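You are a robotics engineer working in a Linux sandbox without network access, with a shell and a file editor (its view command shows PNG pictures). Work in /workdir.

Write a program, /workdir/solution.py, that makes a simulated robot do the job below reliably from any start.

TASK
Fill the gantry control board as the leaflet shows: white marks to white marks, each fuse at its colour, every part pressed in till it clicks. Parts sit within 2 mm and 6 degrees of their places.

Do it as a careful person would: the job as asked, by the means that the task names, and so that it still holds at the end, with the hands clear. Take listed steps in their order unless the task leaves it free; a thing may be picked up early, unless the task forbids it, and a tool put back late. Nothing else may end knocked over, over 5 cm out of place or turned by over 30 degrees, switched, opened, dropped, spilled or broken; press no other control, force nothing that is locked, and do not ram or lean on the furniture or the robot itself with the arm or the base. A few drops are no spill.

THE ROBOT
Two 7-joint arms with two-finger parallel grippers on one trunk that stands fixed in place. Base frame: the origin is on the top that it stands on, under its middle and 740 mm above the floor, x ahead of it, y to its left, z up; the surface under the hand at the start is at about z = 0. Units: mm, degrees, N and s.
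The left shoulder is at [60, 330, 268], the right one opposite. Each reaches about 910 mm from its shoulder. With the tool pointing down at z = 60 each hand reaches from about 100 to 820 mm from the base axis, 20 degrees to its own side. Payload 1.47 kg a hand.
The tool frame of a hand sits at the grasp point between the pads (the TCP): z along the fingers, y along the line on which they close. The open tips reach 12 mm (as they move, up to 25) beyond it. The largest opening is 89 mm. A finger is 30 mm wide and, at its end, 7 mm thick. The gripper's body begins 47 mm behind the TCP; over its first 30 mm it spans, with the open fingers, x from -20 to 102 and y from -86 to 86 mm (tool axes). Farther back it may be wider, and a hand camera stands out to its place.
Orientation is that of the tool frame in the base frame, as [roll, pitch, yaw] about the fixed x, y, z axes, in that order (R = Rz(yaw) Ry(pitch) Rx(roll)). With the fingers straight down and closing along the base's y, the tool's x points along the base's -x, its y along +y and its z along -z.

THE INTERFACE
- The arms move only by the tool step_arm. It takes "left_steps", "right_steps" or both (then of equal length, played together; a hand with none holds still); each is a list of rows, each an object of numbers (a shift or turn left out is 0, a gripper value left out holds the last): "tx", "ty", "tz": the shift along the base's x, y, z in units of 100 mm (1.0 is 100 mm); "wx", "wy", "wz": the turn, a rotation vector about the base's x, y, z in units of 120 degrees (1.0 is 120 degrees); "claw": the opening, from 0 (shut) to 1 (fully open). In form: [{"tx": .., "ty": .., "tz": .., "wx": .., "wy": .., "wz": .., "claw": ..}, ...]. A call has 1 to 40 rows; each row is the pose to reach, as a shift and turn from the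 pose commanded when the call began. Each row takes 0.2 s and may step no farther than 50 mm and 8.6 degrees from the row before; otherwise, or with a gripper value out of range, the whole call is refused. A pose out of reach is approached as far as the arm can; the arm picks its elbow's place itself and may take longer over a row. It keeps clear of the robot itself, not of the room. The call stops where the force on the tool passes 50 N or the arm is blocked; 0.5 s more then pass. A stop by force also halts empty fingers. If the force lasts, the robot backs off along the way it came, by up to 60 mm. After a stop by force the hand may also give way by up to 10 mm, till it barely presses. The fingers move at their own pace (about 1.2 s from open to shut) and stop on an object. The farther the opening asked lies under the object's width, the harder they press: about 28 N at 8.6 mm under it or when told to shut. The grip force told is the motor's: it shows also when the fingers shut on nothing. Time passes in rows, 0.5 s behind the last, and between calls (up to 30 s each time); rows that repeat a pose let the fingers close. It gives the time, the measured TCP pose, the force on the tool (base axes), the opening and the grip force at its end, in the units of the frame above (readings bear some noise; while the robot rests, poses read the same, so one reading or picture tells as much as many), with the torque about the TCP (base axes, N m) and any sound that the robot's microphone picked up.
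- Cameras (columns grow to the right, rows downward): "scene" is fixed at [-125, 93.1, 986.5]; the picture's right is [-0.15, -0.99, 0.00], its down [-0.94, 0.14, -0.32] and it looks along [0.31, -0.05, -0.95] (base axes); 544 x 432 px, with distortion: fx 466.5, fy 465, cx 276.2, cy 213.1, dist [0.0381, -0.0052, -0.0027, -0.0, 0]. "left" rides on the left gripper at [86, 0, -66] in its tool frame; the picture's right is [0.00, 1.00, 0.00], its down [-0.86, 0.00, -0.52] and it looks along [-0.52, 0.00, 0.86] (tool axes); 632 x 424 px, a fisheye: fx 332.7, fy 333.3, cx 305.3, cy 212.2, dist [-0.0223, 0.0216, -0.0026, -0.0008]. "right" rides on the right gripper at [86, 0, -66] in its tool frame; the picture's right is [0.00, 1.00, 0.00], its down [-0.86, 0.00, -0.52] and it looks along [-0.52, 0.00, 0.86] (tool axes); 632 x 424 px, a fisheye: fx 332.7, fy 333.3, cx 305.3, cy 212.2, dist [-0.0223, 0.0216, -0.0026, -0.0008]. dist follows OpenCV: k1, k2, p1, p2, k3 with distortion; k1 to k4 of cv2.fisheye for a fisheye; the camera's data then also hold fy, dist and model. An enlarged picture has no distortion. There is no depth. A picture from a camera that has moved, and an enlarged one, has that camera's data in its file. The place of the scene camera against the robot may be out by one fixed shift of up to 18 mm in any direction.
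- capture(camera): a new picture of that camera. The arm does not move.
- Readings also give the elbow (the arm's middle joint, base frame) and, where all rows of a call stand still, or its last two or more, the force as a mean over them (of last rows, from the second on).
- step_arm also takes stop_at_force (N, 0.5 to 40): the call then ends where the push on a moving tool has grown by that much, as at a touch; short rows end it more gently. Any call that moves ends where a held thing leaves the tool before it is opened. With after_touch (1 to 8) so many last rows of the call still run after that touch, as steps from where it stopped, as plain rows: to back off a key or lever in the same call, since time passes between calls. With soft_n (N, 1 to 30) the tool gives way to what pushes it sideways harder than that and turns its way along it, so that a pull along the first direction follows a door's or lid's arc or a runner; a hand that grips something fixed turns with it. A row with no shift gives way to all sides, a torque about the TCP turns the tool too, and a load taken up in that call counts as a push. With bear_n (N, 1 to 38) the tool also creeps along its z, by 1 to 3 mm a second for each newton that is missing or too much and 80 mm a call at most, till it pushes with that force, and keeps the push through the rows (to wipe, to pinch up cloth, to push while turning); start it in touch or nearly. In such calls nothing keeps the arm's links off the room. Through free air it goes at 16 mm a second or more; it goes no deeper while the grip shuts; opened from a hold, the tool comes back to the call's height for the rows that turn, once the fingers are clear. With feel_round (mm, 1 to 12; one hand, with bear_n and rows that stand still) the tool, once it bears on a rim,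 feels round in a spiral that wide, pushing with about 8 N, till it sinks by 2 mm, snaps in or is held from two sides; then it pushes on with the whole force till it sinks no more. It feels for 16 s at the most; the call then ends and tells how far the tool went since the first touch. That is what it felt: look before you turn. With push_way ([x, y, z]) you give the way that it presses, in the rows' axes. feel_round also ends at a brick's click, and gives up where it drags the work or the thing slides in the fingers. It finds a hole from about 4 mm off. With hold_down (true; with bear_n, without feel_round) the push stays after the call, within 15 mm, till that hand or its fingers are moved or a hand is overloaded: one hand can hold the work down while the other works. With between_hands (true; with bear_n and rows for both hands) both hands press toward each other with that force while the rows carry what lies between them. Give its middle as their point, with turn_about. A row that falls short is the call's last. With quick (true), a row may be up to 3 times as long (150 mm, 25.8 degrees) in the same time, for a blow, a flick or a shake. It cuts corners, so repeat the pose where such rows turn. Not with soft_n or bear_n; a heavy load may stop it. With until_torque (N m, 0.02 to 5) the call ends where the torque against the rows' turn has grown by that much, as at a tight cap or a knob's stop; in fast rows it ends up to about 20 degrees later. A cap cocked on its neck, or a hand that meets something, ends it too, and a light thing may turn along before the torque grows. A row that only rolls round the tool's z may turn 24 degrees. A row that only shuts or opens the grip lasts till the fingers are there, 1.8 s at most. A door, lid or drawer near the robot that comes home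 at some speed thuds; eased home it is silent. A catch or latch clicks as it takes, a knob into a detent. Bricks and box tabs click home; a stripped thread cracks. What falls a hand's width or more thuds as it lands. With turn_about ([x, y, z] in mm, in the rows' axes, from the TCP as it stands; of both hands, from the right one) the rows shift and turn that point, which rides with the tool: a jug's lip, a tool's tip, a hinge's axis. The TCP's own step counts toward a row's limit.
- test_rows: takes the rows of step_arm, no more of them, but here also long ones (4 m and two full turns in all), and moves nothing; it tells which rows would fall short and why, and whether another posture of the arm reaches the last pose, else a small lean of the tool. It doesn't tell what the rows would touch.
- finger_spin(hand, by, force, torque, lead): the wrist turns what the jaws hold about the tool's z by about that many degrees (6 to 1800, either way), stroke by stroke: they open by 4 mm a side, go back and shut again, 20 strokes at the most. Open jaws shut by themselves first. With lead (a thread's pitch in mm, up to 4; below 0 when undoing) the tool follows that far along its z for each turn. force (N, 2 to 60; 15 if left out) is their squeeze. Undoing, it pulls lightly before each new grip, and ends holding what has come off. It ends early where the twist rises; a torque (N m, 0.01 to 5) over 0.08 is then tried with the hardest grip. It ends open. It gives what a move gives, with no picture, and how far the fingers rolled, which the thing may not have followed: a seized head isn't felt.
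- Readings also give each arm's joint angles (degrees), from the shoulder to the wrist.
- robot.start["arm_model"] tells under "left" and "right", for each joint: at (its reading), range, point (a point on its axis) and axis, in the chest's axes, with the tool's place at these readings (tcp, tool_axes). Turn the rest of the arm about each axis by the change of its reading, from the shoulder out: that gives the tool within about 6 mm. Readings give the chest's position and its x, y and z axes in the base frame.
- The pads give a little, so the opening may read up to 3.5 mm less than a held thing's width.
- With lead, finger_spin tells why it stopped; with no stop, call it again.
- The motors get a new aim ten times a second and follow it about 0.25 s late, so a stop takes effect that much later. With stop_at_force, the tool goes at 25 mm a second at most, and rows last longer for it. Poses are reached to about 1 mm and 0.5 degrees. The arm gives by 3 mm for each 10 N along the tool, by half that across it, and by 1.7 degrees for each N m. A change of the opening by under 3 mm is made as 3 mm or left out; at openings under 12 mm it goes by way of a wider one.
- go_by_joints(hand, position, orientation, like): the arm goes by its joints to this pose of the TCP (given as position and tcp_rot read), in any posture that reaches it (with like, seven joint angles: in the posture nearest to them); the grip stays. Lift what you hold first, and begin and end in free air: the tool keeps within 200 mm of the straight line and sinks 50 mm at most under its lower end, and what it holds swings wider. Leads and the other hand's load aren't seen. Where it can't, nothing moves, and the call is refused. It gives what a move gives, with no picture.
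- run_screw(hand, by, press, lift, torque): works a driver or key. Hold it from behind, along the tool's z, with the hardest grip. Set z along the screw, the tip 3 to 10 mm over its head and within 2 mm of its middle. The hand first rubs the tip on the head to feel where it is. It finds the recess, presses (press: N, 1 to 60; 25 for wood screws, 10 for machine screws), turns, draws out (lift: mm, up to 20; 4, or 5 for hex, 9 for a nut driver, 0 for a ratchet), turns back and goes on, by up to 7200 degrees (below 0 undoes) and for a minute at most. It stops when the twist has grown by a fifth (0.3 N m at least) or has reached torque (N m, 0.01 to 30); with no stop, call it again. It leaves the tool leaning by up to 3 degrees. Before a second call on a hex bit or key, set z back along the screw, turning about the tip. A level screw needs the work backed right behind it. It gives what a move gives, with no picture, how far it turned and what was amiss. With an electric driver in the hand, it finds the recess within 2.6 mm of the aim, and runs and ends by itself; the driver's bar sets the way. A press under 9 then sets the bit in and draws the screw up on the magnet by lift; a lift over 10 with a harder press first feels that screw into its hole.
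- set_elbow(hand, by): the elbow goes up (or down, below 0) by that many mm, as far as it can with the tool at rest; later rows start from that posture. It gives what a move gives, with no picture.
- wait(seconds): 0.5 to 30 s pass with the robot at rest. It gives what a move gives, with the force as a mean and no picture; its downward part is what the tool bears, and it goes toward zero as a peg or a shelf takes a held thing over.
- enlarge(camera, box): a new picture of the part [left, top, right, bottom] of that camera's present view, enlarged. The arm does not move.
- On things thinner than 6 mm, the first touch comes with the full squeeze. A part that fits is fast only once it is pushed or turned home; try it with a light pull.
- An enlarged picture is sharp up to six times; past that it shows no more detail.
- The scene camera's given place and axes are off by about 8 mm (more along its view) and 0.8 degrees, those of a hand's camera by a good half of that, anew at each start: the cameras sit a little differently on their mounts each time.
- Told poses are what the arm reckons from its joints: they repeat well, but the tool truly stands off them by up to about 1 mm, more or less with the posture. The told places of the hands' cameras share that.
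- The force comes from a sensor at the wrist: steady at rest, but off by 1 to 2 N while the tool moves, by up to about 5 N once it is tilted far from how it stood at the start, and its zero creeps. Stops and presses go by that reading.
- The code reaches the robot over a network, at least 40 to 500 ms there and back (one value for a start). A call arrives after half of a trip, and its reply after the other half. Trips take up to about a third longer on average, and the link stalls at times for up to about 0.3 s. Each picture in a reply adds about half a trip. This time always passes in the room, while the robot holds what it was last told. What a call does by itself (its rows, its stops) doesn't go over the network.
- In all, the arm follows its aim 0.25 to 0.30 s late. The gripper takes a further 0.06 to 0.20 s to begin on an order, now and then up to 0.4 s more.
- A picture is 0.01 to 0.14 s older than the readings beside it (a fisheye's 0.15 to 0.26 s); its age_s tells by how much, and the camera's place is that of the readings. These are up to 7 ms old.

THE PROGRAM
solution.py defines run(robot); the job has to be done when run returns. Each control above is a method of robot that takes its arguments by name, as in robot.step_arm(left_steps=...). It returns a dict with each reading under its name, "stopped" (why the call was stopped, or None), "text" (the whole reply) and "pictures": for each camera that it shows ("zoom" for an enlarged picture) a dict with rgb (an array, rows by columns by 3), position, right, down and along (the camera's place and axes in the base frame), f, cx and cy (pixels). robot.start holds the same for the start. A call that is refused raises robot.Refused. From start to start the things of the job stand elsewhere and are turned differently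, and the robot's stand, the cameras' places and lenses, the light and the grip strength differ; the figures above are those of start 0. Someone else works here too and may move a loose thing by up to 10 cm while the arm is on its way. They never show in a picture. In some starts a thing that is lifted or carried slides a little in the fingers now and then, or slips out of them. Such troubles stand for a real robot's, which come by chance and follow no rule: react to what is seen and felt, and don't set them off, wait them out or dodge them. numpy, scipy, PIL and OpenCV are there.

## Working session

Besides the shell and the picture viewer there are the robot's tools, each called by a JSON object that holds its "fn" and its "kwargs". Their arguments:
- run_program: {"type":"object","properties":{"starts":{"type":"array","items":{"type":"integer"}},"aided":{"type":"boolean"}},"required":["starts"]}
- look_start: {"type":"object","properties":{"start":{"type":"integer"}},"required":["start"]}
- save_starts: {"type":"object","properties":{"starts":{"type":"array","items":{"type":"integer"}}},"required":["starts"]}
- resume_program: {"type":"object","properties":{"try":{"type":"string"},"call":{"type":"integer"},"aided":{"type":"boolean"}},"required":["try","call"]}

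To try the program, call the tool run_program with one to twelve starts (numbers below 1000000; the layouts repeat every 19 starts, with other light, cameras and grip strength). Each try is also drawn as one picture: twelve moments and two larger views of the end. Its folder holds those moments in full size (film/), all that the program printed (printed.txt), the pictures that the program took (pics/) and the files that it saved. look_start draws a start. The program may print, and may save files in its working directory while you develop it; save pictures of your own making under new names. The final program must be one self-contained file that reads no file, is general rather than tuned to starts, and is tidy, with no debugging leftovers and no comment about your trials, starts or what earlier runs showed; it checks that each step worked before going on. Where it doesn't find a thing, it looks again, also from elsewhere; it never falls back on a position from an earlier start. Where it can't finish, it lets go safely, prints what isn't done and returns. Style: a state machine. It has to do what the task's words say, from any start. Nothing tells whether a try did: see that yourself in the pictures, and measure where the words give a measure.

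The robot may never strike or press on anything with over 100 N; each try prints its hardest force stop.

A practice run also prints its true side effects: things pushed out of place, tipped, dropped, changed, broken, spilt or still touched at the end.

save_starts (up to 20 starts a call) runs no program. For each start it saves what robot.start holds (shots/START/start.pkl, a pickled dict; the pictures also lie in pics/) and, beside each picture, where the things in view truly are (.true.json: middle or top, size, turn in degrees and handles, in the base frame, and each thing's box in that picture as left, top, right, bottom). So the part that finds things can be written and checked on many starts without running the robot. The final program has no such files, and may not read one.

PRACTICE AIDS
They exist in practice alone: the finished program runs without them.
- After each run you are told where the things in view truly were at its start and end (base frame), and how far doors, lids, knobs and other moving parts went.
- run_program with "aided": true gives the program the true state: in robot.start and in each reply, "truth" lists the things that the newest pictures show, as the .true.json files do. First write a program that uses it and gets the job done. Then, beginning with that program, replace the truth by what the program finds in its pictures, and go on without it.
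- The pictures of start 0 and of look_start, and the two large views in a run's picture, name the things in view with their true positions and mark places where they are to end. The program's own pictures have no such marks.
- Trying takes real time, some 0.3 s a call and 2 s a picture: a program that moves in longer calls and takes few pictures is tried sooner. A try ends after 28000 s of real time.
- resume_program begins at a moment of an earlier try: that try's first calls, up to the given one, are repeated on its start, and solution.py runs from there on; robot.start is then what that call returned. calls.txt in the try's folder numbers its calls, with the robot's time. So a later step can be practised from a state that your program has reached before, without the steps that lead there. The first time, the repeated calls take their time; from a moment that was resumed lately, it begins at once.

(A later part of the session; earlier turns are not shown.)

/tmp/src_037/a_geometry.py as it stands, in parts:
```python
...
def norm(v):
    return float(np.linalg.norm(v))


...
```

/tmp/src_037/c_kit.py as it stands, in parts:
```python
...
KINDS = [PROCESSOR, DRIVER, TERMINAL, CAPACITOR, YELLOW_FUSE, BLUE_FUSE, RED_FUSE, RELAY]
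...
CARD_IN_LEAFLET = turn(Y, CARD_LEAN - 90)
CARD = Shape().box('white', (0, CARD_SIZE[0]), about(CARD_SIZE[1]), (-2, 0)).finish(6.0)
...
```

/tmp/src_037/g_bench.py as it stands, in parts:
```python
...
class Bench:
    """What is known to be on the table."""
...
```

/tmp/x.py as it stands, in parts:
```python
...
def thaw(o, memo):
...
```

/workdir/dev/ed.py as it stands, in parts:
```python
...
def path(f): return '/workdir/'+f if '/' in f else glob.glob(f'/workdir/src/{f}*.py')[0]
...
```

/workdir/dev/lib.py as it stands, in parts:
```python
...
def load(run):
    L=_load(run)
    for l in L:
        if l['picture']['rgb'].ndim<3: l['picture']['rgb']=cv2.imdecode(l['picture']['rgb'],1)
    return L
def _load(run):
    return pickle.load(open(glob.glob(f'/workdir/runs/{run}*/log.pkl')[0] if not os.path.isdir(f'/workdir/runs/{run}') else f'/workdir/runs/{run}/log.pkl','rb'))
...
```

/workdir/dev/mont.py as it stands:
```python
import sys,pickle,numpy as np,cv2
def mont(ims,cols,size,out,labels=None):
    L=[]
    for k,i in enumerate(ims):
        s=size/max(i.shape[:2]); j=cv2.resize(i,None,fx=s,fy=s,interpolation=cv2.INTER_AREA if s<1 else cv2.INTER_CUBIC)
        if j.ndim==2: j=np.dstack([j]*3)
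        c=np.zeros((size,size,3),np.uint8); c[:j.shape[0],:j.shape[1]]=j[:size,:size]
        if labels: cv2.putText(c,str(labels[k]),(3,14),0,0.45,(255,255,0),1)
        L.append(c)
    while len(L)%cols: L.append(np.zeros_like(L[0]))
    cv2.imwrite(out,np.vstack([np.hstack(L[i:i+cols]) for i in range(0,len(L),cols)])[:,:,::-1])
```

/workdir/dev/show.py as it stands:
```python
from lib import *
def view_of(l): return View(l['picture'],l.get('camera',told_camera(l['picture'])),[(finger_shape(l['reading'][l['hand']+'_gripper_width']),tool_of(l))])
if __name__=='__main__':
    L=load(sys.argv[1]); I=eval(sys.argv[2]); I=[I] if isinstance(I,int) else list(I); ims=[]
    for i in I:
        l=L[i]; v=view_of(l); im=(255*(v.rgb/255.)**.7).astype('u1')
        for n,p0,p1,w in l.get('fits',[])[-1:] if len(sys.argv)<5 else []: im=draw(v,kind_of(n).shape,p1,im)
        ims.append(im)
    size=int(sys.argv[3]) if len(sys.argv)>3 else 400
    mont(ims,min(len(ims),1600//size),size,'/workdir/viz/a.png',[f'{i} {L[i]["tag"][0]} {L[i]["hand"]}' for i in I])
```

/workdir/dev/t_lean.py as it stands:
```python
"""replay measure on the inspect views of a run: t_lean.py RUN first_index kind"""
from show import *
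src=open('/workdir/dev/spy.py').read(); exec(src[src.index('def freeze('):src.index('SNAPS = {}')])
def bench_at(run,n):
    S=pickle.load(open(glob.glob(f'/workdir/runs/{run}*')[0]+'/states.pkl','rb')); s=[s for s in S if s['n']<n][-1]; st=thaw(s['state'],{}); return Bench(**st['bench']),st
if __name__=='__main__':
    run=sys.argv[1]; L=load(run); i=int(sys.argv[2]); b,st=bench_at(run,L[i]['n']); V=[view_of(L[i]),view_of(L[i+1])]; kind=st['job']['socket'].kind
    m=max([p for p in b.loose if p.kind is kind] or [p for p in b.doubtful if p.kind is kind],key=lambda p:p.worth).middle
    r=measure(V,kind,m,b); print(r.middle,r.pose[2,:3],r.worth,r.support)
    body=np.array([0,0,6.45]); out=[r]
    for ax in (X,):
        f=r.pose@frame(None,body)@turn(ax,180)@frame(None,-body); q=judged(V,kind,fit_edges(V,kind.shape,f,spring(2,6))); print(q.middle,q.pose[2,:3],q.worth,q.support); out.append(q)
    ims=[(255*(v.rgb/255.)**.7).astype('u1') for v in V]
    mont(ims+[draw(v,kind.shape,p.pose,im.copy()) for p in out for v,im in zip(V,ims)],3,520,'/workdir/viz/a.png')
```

{"fn": "run_program", "kwargs": {"starts": [1007,1008,1009,1010,1011,1012,1013,1014,1016,1017,1021,1023], "aided": true}}

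```text
start 1007: the program ran to its end; ended at 753 s after 509 calls; force stops 0; side effects: none; picture: runs/038_start1007/film.png
truly, at the start (base frame, mm): purple stepper driver middle [117.0, 226.0, 12.0], turned -151.0 degrees; green terminal block middle [575.0, -215.0, 12.0], turned 99.0 degrees; purple stepper driver middle [84.0, 151.0, 12.0], turned -47.0 degrees; green terminal block middle [249.0, -136.0, 12.0], turned 177.0 degrees; purple stepper driver middle [259.0, 252.0, 12.0], turned -65.0 degrees; green terminal block middle [399.0, -85.0, 7.0], turned 83.0 degrees; red fuse middle [149.0, -100.0, 3.0], turned 109.0 degrees; blue fuse middle [161.0, -231.0, 3.0], turned 3.0 degrees; yellow fuse middle [466.0, -212.0, 3.0], turned -87.0 degrees; black relay middle [344.0, 241.0, 18.0], turned -160.0 degrees; black relay middle [147.0, 31.0, 18.0], turned 35.0 degrees; blue processor module middle [403.0, -5.0, 10.0], turned -108.0 degrees; brown capacitor middle [410.0, -118.0, 9.0], turned -81.0 degrees; pink parts holder middle [335.0, -195.0, 8.0], turned -90.0 degrees; control board leaflet middle [569.0, 52.0, 133.0], turned -90.0 degrees; white puzzle piece middle [380.0, -368.0, 16.0], turned 96.0 degrees
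truly, at the end (base frame, mm): purple stepper driver middle [183.0, -94.0, 12.0], turned -18.0 degrees; green terminal block middle [293.0, -147.0, 27.0], turned -28.0 degrees; purple stepper driver middle [245.0, 104.0, 25.0], turned -90.0 degrees; green terminal block middle [351.0, 125.0, 26.0], turned -90.0 degrees; purple stepper driver middle [395.0, -162.0, 9.0], turned 59.0 degrees; green terminal block middle [399.0, -85.0, 7.0], turned 83.0 degrees; red fuse middle [395.0, -55.0, 10.0], turned 3.0 degrees; blue fuse middle [412.0, -11.0, 3.0], turned -100.0 degrees; yellow fuse middle [297.0, -3.0, 15.0], turned -129.0 degrees; black relay middle [298.0, 86.0, 38.0], turned 52.0 degrees; black relay middle [330.0, 299.0, 14.0], turned -64.0 degrees; blue processor module middle [317.0, -58.0, 24.0], turned -90.0 degrees; brown capacitor middle [258.0, -17.0, 21.0], turned 103.0 degrees; pink puzzle piece middle [340.0, -475.0, 16.0], turned 176.0 degrees; dark output flange middle [302.0, 550.0, 26.0], turned -80.0 degrees; white puzzle piece middle [380.0, -368.0, 16.0], turned 96.0 degrees
MOTOR Z: the right fingers met something 6 mm early.
Not done: DRIVER X, DRIVER Y, DRIVER Z, MOTOR Y, MOTOR Z, 2200 uF, 20 A, 15 A, 10 A, RELAY A, RELAY B
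time 753.2 real 788 seated 2

start 1008: the program ran to its end; ended at 815 s after 529 calls; force stops 0; side effects: none; picture: runs/038_start1008/film.png
truly, at the start (base frame, mm): purple stepper driver middle [491.0, 310.0, 12.0], turned -59.0 degrees; green terminal block middle [263.0, 43.0, 7.0], turned -7.0 degrees; purple stepper driver middle [179.0, 215.0, 12.0], turned 16.0 degrees; green terminal block middle [505.0, 262.0, 12.0], turned 79.0 degrees; purple stepper driver middle [144.0, 394.0, 12.0], turned 19.0 degrees; green terminal block middle [273.0, -142.0, 12.0], turned 102.0 degrees; red fuse middle [219.0, 42.0, 3.0], turned 139.0 degrees; blue fuse middle [294.0, -18.0, 3.0], turned 7.0 degrees; yellow fuse middle [201.0, -121.0, 3.0], turned -80.0 degrees; black relay middle [327.0, 357.0, 18.0], turned 24.0 degrees; black relay middle [325.0, 470.0, 18.0], turned 13.0 degrees; blue processor module middle [224.0, 374.0, 10.0], turned 157.0 degrees; brown capacitor middle [256.0, -31.0, 9.0], turned -1.0 degrees; pink parts holder middle [385.0, -45.0, 8.0], turned -90.0 degrees; control board leaflet middle [630.0, 214.0, 133.0], turned -91.0 degrees; white puzzle piece middle [430.0, -218.0, 16.0], turned 96.0 degrees
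truly, at the end (base frame, mm): purple stepper driver middle [351.0, 227.0, 26.0], turned -90.0 degrees; green terminal block middle [277.0, 401.0, 7.0], turned -59.0 degrees; purple stepper driver middle [415.0, 327.0, 12.0], turned 180.0 degrees; green terminal block middle [401.0, 227.0, 26.0], turned -90.0 degrees; purple stepper driver middle [233.0, 96.0, 12.0], turned -8.0 degrees; green terminal block middle [379.0, 172.0, 22.0], turned -55.0 degrees; red fuse middle [393.0, 158.0, 22.0], turned -58.0 degrees; blue fuse middle [196.0, -17.0, 3.0], turned 8.0 degrees; yellow fuse middle [383.0, 43.0, 3.0], turned -31.0 degrees; black relay middle [379.0, 264.0, 26.0], turned 105.0 degrees; black relay middle [219.0, -123.0, 14.0], turned -52.0 degrees; blue processor module middle [195.0, 249.0, 10.0], turned -81.0 degrees; brown capacitor middle [524.0, 383.0, 9.0], turned -166.0 degrees; wooden puzzle frame middle [365.0, -490.0, 9.0], turned -90.0 degrees; pink puzzle piece middle [390.0, -325.0, 16.0], turned 176.0 degrees; red puzzle piece middle [280.0, -330.0, 16.0], turned 10.0 degrees
Not done: PROCESSOR, DRIVER X, DRIVER Z, MOTOR X, MOTOR Z, 2200 uF, 20 A, 15 A, 10 A, RELAY A, RELAY B
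time 815.2 real 896 seated 2

start 1009: the program ran to its end; ended at 924 s after 517 calls; force stops 0; side effects: none; picture: runs/038_start1009/film.png
truly, at the start (base frame, mm): purple stepper driver middle [358.0, 300.0, 12.0], turned -124.0 degrees; green terminal block middle [140.0, -220.0, 12.0], turned 13.0 degrees; purple stepper driver middle [228.0, 243.0, 12.0], turned 150.0 degrees; green terminal block middle [404.0, -42.0, 12.0], turned 135.0 degrees; purple stepper driver middle [163.0, 160.0, 12.0], turned 71.0 degrees; green terminal block middle [411.0, 86.0, 12.0], turned -14.0 degrees; red fuse middle [230.0, -127.0, 3.0], turned -50.0 degrees; blue fuse middle [364.0, -93.0, 6.0], turned 90.0 degrees; yellow fuse middle [466.0, -203.0, 3.0], turned 54.0 degrees; black relay middle [311.0, 236.0, 18.0], turned -142.0 degrees; black relay middle [297.0, 292.0, 18.0], turned -50.0 degrees; blue processor module middle [337.0, 373.0, 10.0], turned -17.0 degrees; brown capacitor middle [456.0, -258.0, 9.0], turned 26.0 degrees; pink parts holder middle [335.0, -195.0, 8.0], turned -90.0 degrees; control board leaflet middle [576.0, 56.0, 133.0], turned -91.0 degrees; white puzzle piece middle [380.0, -368.0, 16.0], turned 96.0 degrees
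truly, at the end (base frame, mm): purple stepper driver middle [455.0, 134.0, 11.0], turned 161.0 degrees; green terminal block middle [329.0, 17.0, 19.0], turned -90.0 degrees; purple stepper driver middle [280.0, 61.0, 22.0], turned 125.0 degrees; green terminal block middle [351.0, 125.0, 27.0], turned -90.0 degrees; purple stepper driver middle [265.0, -36.0, 22.0], turned 53.0 degrees; green terminal block middle [423.0, 141.0, 7.0], turned -31.0 degrees; red fuse middle [230.0, -127.0, 3.0], turned -50.0 degrees; blue fuse middle [142.0, 4.0, 10.0], turned 104.0 degrees; yellow fuse middle [307.0, 6.0, 15.0], turned -166.0 degrees; black relay middle [291.0, -21.0, 26.0], turned -170.0 degrees; black relay middle [247.0, 128.0, 32.0], turned -90.0 degrees; blue processor module middle [317.0, -58.0, 25.0], turned -90.0 degrees; brown capacitor middle [170.0, -74.0, 9.0], turned -48.0 degrees; pink puzzle piece middle [340.0, -475.0, 16.0], turned 176.0 degrees; dark output flange middle [302.0, 550.0, 26.0], turned -80.0 degrees; white puzzle piece middle [380.0, -368.0, 16.0], turned 96.0 degrees
10 A: the right fingers met something 3 mm early.
Not done: DRIVER X, DRIVER Y, DRIVER Z, MOTOR Y, MOTOR Z, 2200 uF, 20 A, 15 A, 10 A, RELAY B
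time 923.9 real 846 seated 3

start 1010: the program ran to its end; ended at 858 s after 531 calls; force stops 0; side effects: none; picture: runs/038_start1010/film.png
truly, at the start (base frame, mm): purple stepper driver middle [441.0, 289.0, 12.0], turned -100.0 degrees; green terminal block middle [391.0, 22.0, 12.0], turned -139.0 degrees; purple stepper driver middle [124.0, 221.0, 12.0], turned 46.0 degrees; green terminal block middle [372.0, -113.0, 7.0], turned -177.0 degrees; purple stepper driver middle [183.0, 56.0, 12.0], turned -152.0 degrees; green terminal block middle [382.0, -160.0, 12.0], turned 168.0 degrees; red fuse middle [244.0, 48.0, 15.0], turned 84.0 degrees; blue fuse middle [434.0, -15.0, 3.0], turned -148.0 degrees; yellow fuse middle [237.0, -132.0, 10.0], turned 159.0 degrees; black relay middle [370.0, 276.0, 18.0], turned -155.0 degrees; black relay middle [184.0, 131.0, 18.0], turned 30.0 degrees; blue processor module middle [28.0, 139.0, 10.0], turned 153.0 degrees; brown capacitor middle [406.0, -267.0, 9.0], turned -91.0 degrees; control board leaflet middle [579.0, 36.0, 133.0], turned -90.0 degrees; dark output flange middle [302.0, 550.0, 26.0], turned -80.0 degrees; pink parts holder middle [216.0, -232.0, 8.0], turned -64.0 degrees
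truly, at the end (base frame, mm): purple stepper driver middle [201.0, 105.0, 10.0], turned 178.0 degrees; green terminal block middle [276.0, 12.0, 19.0], turned -146.0 degrees; purple stepper driver middle [301.0, 77.0, 26.0], turned -90.0 degrees; green terminal block middle [285.0, -106.0, 7.0], turned 168.0 degrees; purple stepper driver middle [112.0, 81.0, 12.0], turned -140.0 degrees; green terminal block middle [231.0, 12.0, 22.0], turned -44.0 degrees; red fuse middle [325.0, 110.0, 15.0], turned -44.0 degrees; blue fuse middle [259.0, -57.0, 15.0], turned -34.0 degrees; yellow fuse middle [275.0, 125.0, 15.0], turned 3.0 degrees; black relay middle [247.0, 76.0, 32.0], turned -90.0 degrees; black relay middle [417.0, 95.0, 14.0], turned 18.0 degrees; blue processor module middle [380.0, -92.0, 11.0], turned -89.0 degrees; brown capacitor middle [461.0, 39.0, 9.0], turned 133.0 degrees; pink puzzle piece middle [340.0, -475.0, 16.0], turned 176.0 degrees; dark output flange middle [302.0, 550.0, 26.0], turned -80.0 degrees; white puzzle piece middle [380.0, -368.0, 16.0], turned 96.0 degrees
Not done: PROCESSOR, DRIVER X, DRIVER Z, MOTOR X, MOTOR Y, MOTOR Z, 2200 uF, 20 A, 15 A, 10 A, RELAY A
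time 858.0 real 846 seated 2

start 1011: the program ran to its end; ended at 867 s after 516 calls; force stops 0; side effects: none; picture: runs/038_start1011/film.png
truly, at the start (base frame, mm): purple stepper driver middle [368.0, 275.0, 12.0], turned -123.0 degrees; green terminal block middle [449.0, -266.0, 12.0], turned 97.0 degrees; purple stepper driver middle [424.0, 258.0, 12.0], turned 77.0 degrees; green terminal block middle [403.0, -23.0, 7.0], turned 89.0 degrees; purple stepper driver middle [167.0, 234.0, 12.0], turned 119.0 degrees; green terminal block middle [426.0, -159.0, 12.0], turned -113.0 degrees; red fuse middle [132.0, 13.0, 3.0], turned 177.0 degrees; blue fuse middle [246.0, -140.0, 3.0], turned 121.0 degrees; yellow fuse middle [153.0, -71.0, 3.0], turned -120.0 degrees; black relay middle [301.0, 215.0, 18.0], turned 177.0 degrees; black relay middle [239.0, 209.0, 18.0], turned -5.0 degrees; blue processor module middle [483.0, 329.0, 10.0], turned 140.0 degrees; brown capacitor middle [438.0, -80.0, 9.0], turned 39.0 degrees; control board leaflet middle [577.0, 33.0, 133.0], turned -90.0 degrees; pink parts holder middle [335.0, -195.0, 8.0], turned -90.0 degrees; dark output flange middle [302.0, 550.0, 26.0], turned -80.0 degrees
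truly, at the end (base frame, mm): purple stepper driver middle [159.0, -175.0, 11.0], turned -178.0 degrees; green terminal block middle [321.0, -109.0, 7.0], turned 44.0 degrees; purple stepper driver middle [301.0, 29.0, 26.0], turned -90.0 degrees; green terminal block middle [278.0, 72.0, 23.0], turned 11.0 degrees; purple stepper driver middle [294.0, -108.0, 9.0], turned -124.0 degrees; green terminal block middle [191.0, -19.0, 7.0], turned 17.0 degrees; red fuse middle [202.0, -166.0, 3.0], turned 50.0 degrees; blue fuse middle [295.0, -8.0, 15.0], turned 25.0 degrees; yellow fuse middle [232.0, 10.0, 15.0], turned -83.0 degrees; black relay middle [406.0, 43.0, 14.0], turned 178.0 degrees; black relay middle [253.0, -27.0, 38.0], turned -84.0 degrees; blue processor module middle [273.0, -24.0, 22.0], turned 7.0 degrees; brown capacitor middle [426.0, -17.0, 9.0], turned -140.0 degrees; pink puzzle piece middle [340.0, -475.0, 16.0], turned 176.0 degrees; dark output flange middle [302.0, 550.0, 26.0], turned -80.0 degrees; white puzzle piece middle [380.0, -368.0, 16.0], turned 96.0 degrees
Not done: PROCESSOR, DRIVER X, DRIVER Y, MOTOR X, MOTOR Y, MOTOR Z, 2200 uF, 20 A, 15 A, 10 A, RELAY A, RELAY B
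time 866.7 real 869 seated 1

start 1012: the program ran to its end; ended at 737 s after 501 calls; force stops 0; side effects: none; picture: runs/038_start1012/film.png
truly, at the start (base frame, mm): purple stepper driver middle [355.0, 313.0, 12.0], turned -16.0 degrees; green terminal block middle [442.0, -41.0, 12.0], turned -24.0 degrees; purple stepper driver middle [193.0, 296.0, 12.0], turned 165.0 degrees; green terminal block middle [201.0, -116.0, 12.0], turned -103.0 degrees; purple stepper driver middle [399.0, -83.0, 12.0], turned 90.0 degrees; green terminal block middle [122.0, 57.0, 12.0], turned -170.0 degrees; red fuse middle [327.0, -95.0, 5.0], turned 90.0 degrees; blue fuse middle [191.0, -156.0, 3.0], turned 145.0 degrees; yellow fuse middle [435.0, -152.0, 3.0], turned -3.0 degrees; black relay middle [418.0, 97.0, 18.0], turned -18.0 degrees; black relay middle [233.0, 235.0, 18.0], turned 97.0 degrees; blue processor module middle [113.0, -18.0, 10.0], turned 125.0 degrees; brown capacitor middle [423.0, 35.0, 9.0], turned -162.0 degrees; control board leaflet middle [573.0, 78.0, 133.0], turned -92.0 degrees; pink parts holder middle [388.0, -232.0, 8.0], turned -84.0 degrees; white puzzle piece middle [380.0, -368.0, 16.0], turned 96.0 degrees
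truly, at the end (base frame, mm): purple stepper driver middle [301.0, 125.0, 26.0], turned -90.0 degrees; green terminal block middle [192.0, -115.0, 7.0], turned 169.0 degrees; purple stepper driver middle [132.0, 26.0, 12.0], turned -123.0 degrees; green terminal block middle [326.0, 97.0, 19.0], turned 59.0 degrees; purple stepper driver middle [301.0, 77.0, 26.0], turned -90.0 degrees; green terminal block middle [266.0, -149.0, 12.0], turned -30.0 degrees; red fuse middle [389.0, 120.0, 5.0], turned 0.0 degrees; blue fuse middle [314.0, 45.0, 19.0], turned -94.0 degrees; yellow fuse middle [423.0, 118.0, 10.0], turned -121.0 degrees; black relay middle [179.0, -170.0, 18.0], turned 20.0 degrees; black relay middle [264.0, 102.0, 33.0], turned -91.0 degrees; blue processor module middle [113.0, -18.0, 10.0], turned 125.0 degrees; brown capacitor middle [474.0, -155.0, 9.0], turned 13.0 degrees; pink puzzle piece middle [340.0, -475.0, 16.0], turned 176.0 degrees; dark output flange middle [302.0, 550.0, 26.0], turned -80.0 degrees; white puzzle piece middle [380.0, -368.0, 16.0], turned 96.0 degrees
Not done: PROCESSOR, DRIVER Z, MOTOR X, MOTOR Y, MOTOR Z, 2200 uF, 20 A, 15 A, 10 A, RELAY A, RELAY B
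time 736.7 real 853 seated 2

start 1013: the program ran to its end; ended at 791 s after 551 calls; force stops 0; side effects: none; picture: runs/038_start1013/film.png
truly, at the start (base frame, mm): purple stepper driver middle [275.0, 260.0, 12.0], turned 58.0 degrees; green terminal block middle [176.0, -150.0, 12.0], turned 30.0 degrees; purple stepper driver middle [377.0, 206.0, 12.0], turned -88.0 degrees; green terminal block middle [132.0, -108.0, 12.0], turned 116.0 degrees; purple stepper driver middle [302.0, 203.0, 12.0], turned 92.0 degrees; green terminal block middle [324.0, -305.0, 12.0], turned 42.0 degrees; red fuse middle [387.0, -124.0, 12.0], turned -158.0 degrees; blue fuse middle [413.0, -202.0, 3.0], turned 91.0 degrees; yellow fuse middle [412.0, -168.0, 3.0], turned -62.0 degrees; black relay middle [154.0, 27.0, 18.0], turned -21.0 degrees; black relay middle [198.0, -81.0, 18.0], turned 177.0 degrees; blue processor module middle [541.0, 209.0, 10.0], turned 106.0 degrees; brown capacitor middle [419.0, -38.0, 9.0], turned -120.0 degrees; control board leaflet middle [550.0, -50.0, 133.0], turned -93.0 degrees; pink parts holder middle [333.0, -192.0, 8.0], turned -91.0 degrees; white puzzle piece middle [380.0, -368.0, 16.0], turned 96.0 degrees
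truly, at the end (base frame, mm): purple stepper driver middle [301.0, 77.0, 26.0], turned -90.0 degrees; green terminal block middle [323.0, 133.0, 22.0], turned 78.0 degrees; purple stepper driver middle [429.0, 125.0, 10.0], turned -28.0 degrees; green terminal block middle [439.0, -139.0, 10.0], turned -93.0 degrees; purple stepper driver middle [305.0, -219.0, 28.0], turned -83.0 degrees; green terminal block middle [205.0, 63.0, 11.0], turned -91.0 degrees; red fuse middle [229.0, 13.0, 15.0], turned -24.0 degrees; blue fuse middle [335.0, 107.0, 22.0], turned -61.0 degrees; yellow fuse middle [286.0, 14.0, 19.0], turned -89.0 degrees; black relay middle [247.0, 128.0, 32.0], turned -90.0 degrees; black relay middle [407.0, 368.0, 14.0], turned -86.0 degrees; blue processor module middle [167.0, 69.0, 10.0], turned -75.0 degrees; brown capacitor middle [274.0, 52.0, 21.0], turned -98.0 degrees; pink puzzle piece middle [340.0, -475.0, 16.0], turned 176.0 degrees; dark output flange middle [302.0, 550.0, 26.0], turned -80.0 degrees; white puzzle piece middle [380.0, -368.0, 16.0], turned 96.0 degrees
Not done: PROCESSOR, DRIVER X, DRIVER Z, MOTOR X, MOTOR Y, MOTOR Z, 2200 uF, 20 A, 15 A, 10 A, RELAY B
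time 791.3 real 869 seated 2

start 1014: the program ran to its end; ended at 878 s after 535 calls; force stops 0; side effects: none; picture: runs/038_start1014/film.png
truly, at the start (base frame, mm): purple stepper driver middle [276.0, 221.0, 12.0], turned -140.0 degrees; green terminal block middle [291.0, -161.0, 12.0], turned 135.0 degrees; purple stepper driver middle [470.0, 6.0, 12.0], turned -80.0 degrees; green terminal block middle [236.0, -298.0, 12.0], turned -48.0 degrees; purple stepper driver middle [206.0, 307.0, 12.0], turned -68.0 degrees; green terminal block middle [475.0, -43.0, 12.0], turned 38.0 degrees; red fuse middle [511.0, -202.0, 3.0], turned -121.0 degrees; blue fuse middle [449.0, -230.0, 3.0], turned 100.0 degrees; yellow fuse middle [307.0, -258.0, 3.0], turned 178.0 degrees; black relay middle [360.0, 256.0, 18.0], turned 98.0 degrees; black relay middle [221.0, 237.0, 18.0], turned -107.0 degrees; blue processor module middle [337.0, 363.0, 10.0], turned -145.0 degrees; brown capacitor middle [218.0, -111.0, 9.0], turned 179.0 degrees; control board leaflet middle [621.0, 48.0, 133.0], turned -91.0 degrees; pink parts holder middle [385.0, -195.0, 8.0], turned -90.0 degrees; white puzzle piece middle [430.0, -368.0, 16.0], turned 96.0 degrees
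truly, at the end (base frame, mm): purple stepper driver middle [509.0, -95.0, 13.0], turned -122.0 degrees; green terminal block middle [344.0, 124.0, 32.0], turned -54.0 degrees; purple stepper driver middle [320.0, 58.0, 22.0], turned -40.0 degrees; green terminal block middle [162.0, 232.0, 11.0], turned -150.0 degrees; purple stepper driver middle [253.0, -145.0, 12.0], turned -152.0 degrees; green terminal block middle [485.0, 12.0, 7.0], turned -10.0 degrees; red fuse middle [203.0, -29.0, 3.0], turned 105.0 degrees; blue fuse middle [244.0, 29.0, 3.0], turned 92.0 degrees; yellow fuse middle [518.0, 180.0, 10.0], turned 43.0 degrees; black relay middle [217.0, -4.0, 14.0], turned 27.0 degrees; black relay middle [410.0, -104.0, 16.0], turned -127.0 degrees; blue processor module middle [367.0, -58.0, 24.0], turned -90.0 degrees; brown capacitor middle [115.0, -125.0, 9.0], turned 47.0 degrees; dark output flange middle [352.0, 550.0, 26.0], turned -80.0 degrees; pink puzzle piece middle [390.0, -475.0, 16.0], turned 176.0 degrees; red puzzle piece middle [280.0, -480.0, 16.0], turned 10.0 degrees
Not done: DRIVER X, DRIVER Y, DRIVER Z, MOTOR X, MOTOR Y, MOTOR Z, 2200 uF, 20 A, 15 A, 10 A, RELAY A, RELAY B
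time 878.3 real 925 seated 1

start 1016: the program ran to its end; ended at 793 s after 563 calls; force stops 0; side effects: none; picture: runs/038_start1016/film.png
truly, at the start (base frame, mm): purple stepper driver middle [327.0, 309.0, 12.0], turned 8.0 degrees; purple stepper driver middle [393.0, 114.0, 12.0], turned 21.0 degrees; green terminal block middle [413.0, -264.0, 12.0], turned -66.0 degrees; purple stepper driver middle [403.0, -93.0, 12.0], turned 169.0 degrees; green terminal block middle [265.0, -179.0, 7.0], turned -77.0 degrees; red fuse middle [243.0, -75.0, 15.0], turned 65.0 degrees; blue fuse middle [155.0, -174.0, 3.0], turned -57.0 degrees; yellow fuse middle [227.0, -146.0, 3.0], turned -110.0 degrees; black relay middle [417.0, 238.0, 18.0], turned -179.0 degrees; black relay middle [172.0, 221.0, 18.0], turned -2.0 degrees; blue processor module middle [282.0, 271.0, 10.0], turned -168.0 degrees; brown capacitor middle [202.0, -239.0, 9.0], turned -26.0 degrees; control board leaflet middle [564.0, 40.0, 133.0], turned -90.0 degrees; pink parts holder middle [335.0, -195.0, 8.0], turned -90.0 degrees; white puzzle piece middle [380.0, -368.0, 16.0], turned 96.0 degrees; green puzzle piece middle [245.0, -368.0, 16.0], turned -8.0 degrees
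truly, at the end (base frame, mm): purple stepper driver middle [419.0, 5.0, 12.0], turned 70.0 degrees; green terminal block middle [159.0, -72.0, 7.0], turned 82.0 degrees; purple stepper driver middle [139.0, 67.0, 12.0], turned -47.0 degrees; green terminal block middle [148.0, 20.0, 7.0], turned 38.0 degrees; purple stepper driver middle [301.0, 125.0, 26.0], turned -90.0 degrees; green terminal block middle [317.0, 185.0, 7.0], turned 110.0 degrees; red fuse middle [283.0, -21.0, 15.0], turned -99.0 degrees; blue fuse middle [368.0, 218.0, 3.0], turned -64.0 degrees; yellow fuse middle [397.0, -104.0, 3.0], turned 162.0 degrees; black relay middle [247.0, 76.0, 32.0], turned -90.0 degrees; black relay middle [307.0, 5.0, 31.0], turned 22.0 degrees; blue processor module middle [293.0, -144.0, 26.0], turned -91.0 degrees; brown capacitor middle [222.0, 14.0, 21.0], turned -103.0 degrees; pink puzzle piece middle [340.0, -475.0, 16.0], turned 176.0 degrees; dark output flange middle [302.0, 550.0, 26.0], turned -80.0 degrees; white puzzle piece middle [380.0, -368.0, 16.0], turned 96.0 degrees
Not done: PROCESSOR, DRIVER Y, DRIVER Z, MOTOR X, MOTOR Y, MOTOR Z, 2200 uF, 20 A, 15 A, 10 A, RELAY A
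time 792.8 real 854 seated 2

start 1017: the program ran to its end; ended at 802 s after 556 calls; force stops 0; side effects: none; picture: runs/038_start1017/film.png
truly, at the start (base frame, mm): purple stepper driver middle [368.0, 296.0, 12.0], turned 140.0 degrees; green terminal block middle [404.0, 232.0, 12.0], turned -155.0 degrees; purple stepper driver middle [505.0, 360.0, 12.0], turned 71.0 degrees; green terminal block middle [233.0, -256.0, 12.0], turned -86.0 degrees; purple stepper driver middle [219.0, 368.0, 12.0], turned 177.0 degrees; green terminal block middle [403.0, -8.0, 7.0], turned 101.0 degrees; red fuse middle [350.0, -24.0, 15.0], turned 87.0 degrees; blue fuse middle [171.0, -1.0, 3.0], turned 95.0 degrees; yellow fuse middle [190.0, -140.0, 3.0], turned 123.0 degrees; black relay middle [122.0, 221.0, 18.0], turned 117.0 degrees; black relay middle [325.0, 370.0, 18.0], turned 136.0 degrees; blue processor module middle [144.0, 126.0, 10.0], turned 23.0 degrees; brown capacitor middle [141.0, -6.0, 9.0], turned -86.0 degrees; control board leaflet middle [534.0, 75.0, 133.0], turned -90.0 degrees; pink parts holder middle [335.0, -145.0, 8.0], turned -90.0 degrees; white puzzle piece middle [380.0, -318.0, 16.0], turned 96.0 degrees
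truly, at the end (base frame, mm): purple stepper driver middle [458.0, -196.0, 9.0], turned -136.0 degrees; green terminal block middle [324.0, 69.0, 23.0], turned 26.0 degrees; purple stepper driver middle [222.0, 74.0, 24.0], turned -93.0 degrees; green terminal block middle [351.0, 127.0, 26.0], turned -90.0 degrees; purple stepper driver middle [301.0, 79.0, 26.0], turned -90.0 degrees; green terminal block middle [157.0, 92.0, 12.0], turned -177.0 degrees; red fuse middle [289.0, 159.0, 19.0], turned 51.0 degrees; blue fuse middle [262.0, -149.0, 3.0], turned 84.0 degrees; yellow fuse middle [399.0, 368.0, 10.0], turned -34.0 degrees; black relay middle [247.0, 126.0, 32.0], turned -90.0 degrees; black relay middle [396.0, 121.0, 21.0], turned -11.0 degrees; blue processor module middle [401.0, 90.0, 10.0], turned -49.0 degrees; brown capacitor middle [400.0, 144.0, 20.0], turned -90.0 degrees; pink puzzle piece middle [340.0, -425.0, 16.0], turned 176.0 degrees; white puzzle piece middle [380.0, -318.0, 16.0], turned 96.0 degrees; dark output flange middle [302.0, 600.0, 26.0], turned -80.0 degrees
Not done: PROCESSOR, DRIVER X, DRIVER Y, MOTOR X, MOTOR Z, 2200 uF, 20 A, 15 A, 10 A, RELAY A
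time 801.5 real 889 seated 3

start 1021: the program ran to its end; ended at 758 s after 482 calls; force stops 0; side effects: none; picture: runs/038_start1021/film.png
truly, at the start (base frame, mm): purple stepper driver middle [290.0, 300.0, 12.0], turned 122.0 degrees; green terminal block middle [385.0, -107.0, 12.0], turned -46.0 degrees; purple stepper driver middle [196.0, 135.0, 12.0], turned -40.0 degrees; green terminal block middle [489.0, -269.0, 12.0], turned -50.0 degrees; purple stepper driver middle [403.0, 250.0, 12.0], turned -115.0 degrees; green terminal block middle [459.0, -65.0, 12.0], turned -29.0 degrees; red fuse middle [300.0, -148.0, 3.0], turned 171.0 degrees; blue fuse middle [259.0, -240.0, 3.0], turned -24.0 degrees; yellow fuse middle [386.0, -297.0, 3.0], turned -99.0 degrees; black relay middle [171.0, 83.0, 18.0], turned -144.0 degrees; black relay middle [420.0, 313.0, 18.0], turned 136.0 degrees; blue processor module middle [481.0, 35.0, 10.0], turned -132.0 degrees; brown capacitor middle [490.0, -221.0, 9.0], turned 141.0 degrees; control board leaflet middle [630.0, 51.0, 133.0], turned -91.0 degrees; pink parts holder middle [385.0, -195.0, 8.0], turned -90.0 degrees; white puzzle piece middle [430.0, -368.0, 16.0], turned 96.0 degrees
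truly, at the end (base frame, mm): purple stepper driver middle [497.0, -45.0, 11.0], turned -115.0 degrees; green terminal block middle [245.0, -17.0, 11.0], turned -91.0 degrees; purple stepper driver middle [351.0, 29.0, 26.0], turned -90.0 degrees; green terminal block middle [401.0, 29.0, 26.0], turned -90.0 degrees; purple stepper driver middle [450.0, 82.0, 9.0], turned -107.0 degrees; green terminal block middle [462.0, 2.0, 7.0], turned -45.0 degrees; red fuse middle [384.0, -93.0, 6.0], turned 90.0 degrees; blue fuse middle [322.0, 22.0, 15.0], turned 114.0 degrees; yellow fuse middle [330.0, -121.0, 3.0], turned -89.0 degrees; black relay middle [297.0, 76.0, 33.0], turned -90.0 degrees; black relay middle [297.0, 128.0, 32.0], turned -90.0 degrees; blue processor module middle [469.0, 104.0, 10.0], turned -137.0 degrees; brown capacitor middle [216.0, -114.0, 9.0], turned 142.0 degrees; dark output flange middle [352.0, 550.0, 26.0], turned -80.0 degrees; pink puzzle piece middle [390.0, -475.0, 16.0], turned 176.0 degrees; red puzzle piece middle [280.0, -480.0, 16.0], turned 10.0 degrees
MOTOR X: the left hand was stopped (left hand): the held thing left the tool; the commanded pose is now the measured one.
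Not done: PROCESSOR, DRIVER X, DRIVER Y, MOTOR X, MOTOR Y, 2200 uF, 20 A, 15 A, 10 A
time 757.9 real 850 seated 4

start 1023: the program ran to its end; ended at 717 s after 514 calls; force stops 0; side effects: none; picture: runs/038_start1023/film.png
truly, at the start (base frame, mm): purple stepper driver middle [383.0, 435.0, 12.0], turned 5.0 degrees; green terminal block middle [479.0, 147.0, 12.0], turned 111.0 degrees; purple stepper driver middle [349.0, 328.0, 12.0], turned 52.0 degrees; green terminal block middle [263.0, -175.0, 12.0], turned -77.0 degrees; purple stepper driver middle [176.0, 75.0, 12.0], turned -64.0 degrees; green terminal block middle [142.0, -57.0, 12.0], turned 7.0 degrees; red fuse middle [273.0, 56.0, 15.0], turned 23.0 degrees; blue fuse middle [276.0, -107.0, 3.0], turned -175.0 degrees; yellow fuse middle [188.0, 26.0, 3.0], turned -66.0 degrees; black relay middle [165.0, 190.0, 18.0], turned -44.0 degrees; black relay middle [287.0, 374.0, 18.0], turned -9.0 degrees; blue processor module middle [227.0, 193.0, 10.0], turned 118.0 degrees; brown capacitor middle [418.0, -182.0, 9.0], turned -5.0 degrees; pink parts holder middle [385.0, -95.0, 8.0], turned -90.0 degrees; control board leaflet middle [629.0, 58.0, 133.0], turned -89.0 degrees; white puzzle piece middle [430.0, -268.0, 16.0], turned 96.0 degrees
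truly, at the end (base frame, mm): purple stepper driver middle [384.0, 241.0, 25.0], turned 71.0 degrees; green terminal block middle [317.0, -110.0, 7.0], turned 163.0 degrees; purple stepper driver middle [446.0, 21.0, 9.0], turned 108.0 degrees; green terminal block middle [318.0, 99.0, 19.0], turned -154.0 degrees; purple stepper driver middle [351.0, 177.0, 26.0], turned -90.0 degrees; green terminal block middle [480.0, 239.0, 12.0], turned 102.0 degrees; red fuse middle [192.0, 78.0, 10.0], turned -63.0 degrees; blue fuse middle [265.0, 111.0, 15.0], turned -52.0 degrees; yellow fuse middle [320.0, 210.0, 21.0], turned -26.0 degrees; black relay middle [524.0, 90.0, 20.0], turned 1.0 degrees; black relay middle [342.0, 334.0, 18.0], turned 76.0 degrees; blue processor module middle [367.0, 42.0, 24.0], turned -90.0 degrees; brown capacitor middle [330.0, 244.0, 21.0], turned 180.0 degrees; pink puzzle piece middle [390.0, -375.0, 16.0], turned 176.0 degrees; wooden puzzle frame middle [365.0, -540.0, 9.0], turned -90.0 degrees; red puzzle piece middle [280.0, -380.0, 16.0], turned 10.0 degrees
RELAY B: the left hand was stopped (left hand): the held thing left the tool; the commanded pose is now the measured one.
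Not done: DRIVER X, DRIVER Z, MOTOR X, MOTOR Y, MOTOR Z, 2200 uF, 20 A, 15 A, 10 A, RELAY A, RELAY B
time 716.8 real 859 seated 2
```

```bash
cd /workdir/dev; cat > dset.py <<'E'
"""the drop dataset"""
from t_lean import *
def drops(prefix='038'):
    out=[]
    for r in sorted(glob.glob(f'/workdir/runs/{prefix}_*')):
        D=pickle.load(open(r+'/drops.pkl','rb')); L=_load(os.path.basename(r))
        for d in D:
            d['run']=os.path.basename(r); d['L']={i:L[i] for i in [d['wide']]+d['close']}; out.append(d)
    return out
from lib import _load
def pic(l):
    if l['picture']['rgb'].ndim<3: l=dict(l,picture=dict(l['picture'],rgb=cv2.imdecode(l['picture']['rgb'],1)))
    return l
def setup(d):
    b=Bench(**thaw(d['bench'],{})); kind=next(k for k in KINDS if k.name==d['kind'])
    def V(i):
        v=view_of(pic(d['L'][i])); v.blockers.append((CARD,b.leaflet@CARD_IN_LEAFLET)); v.blockers+=[(p.kind.shape,p.pose) for p in b.seated.values()]; return v
    return b,kind,V(d['wide']),[V(i) for i in d['close']]
def gam(v): return (255*(v.rgb/255.)**.7).astype('u1')
if __name__=='__main__':
    D=drops(); pickle.dump(D,open('/tmp/drops.pkl','wb')); print(len(D),sum(d['truth'] is None for d in D),[len(d['close']) for d in D])
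    dist=np.array([norm((np.array(d['truth']['centre'])-d['last'])[:2]) for d in D if d['truth']]); print(np.percentile(dist,[50,75,90,95,100]))
    for k,a in enumerate(range(0,len(D),64)):
        E=[(i,d) for i,d in enumerate(D) if a<=i<a+64 and d['close']]
        mont([gam(setup(d)[3][min(1,len(d['close'])-1)])[50:-50,50:-50] for i,d in E],8,200,f'/workdir/viz/{"ab"[k]}.png',[f'{i} t{d["truth"]["tilt"]}' for i,d in E])
E
python dset.py; grep -h "DROP.*None" ../runs/038*/trace.txt
```

```text
120 0 [4, 4, 4, 4, 4, 4, 4, 4, 4, 4, 4, 4, 4, 4, 4, 4, 4, 4, 4, 4, 4, 4, 4, 4, 4, 4, 4, 4, 4, 4, 4, 4, 4, 4, 4, 4, 4, 4, 4, 4, 4, 4, 4, 4, 4, 4, 4, 4, 4, 4, 4, 4, 4, 4, 4, 4, 4, 4, 4, 4, 4, 4, 4, 4, 4, 4, 4, 4, 4, 4, 4, 4, 4, 4, 4, 4, 4, 4, 4, 4, 4, 4, 4, 4, 4, 4, 4, 4, 4, 4, 4, 4, 4, 4, 4, 4, 4, 4, 4, 4, 4, 4, 4, 4, 4, 4, 4, 4, 4, 4, 4, 4, 4, 4, 4, 4, 4, 4, 4, 4]
[ 57.99 100.48 131.49 143.37 291.43]
```

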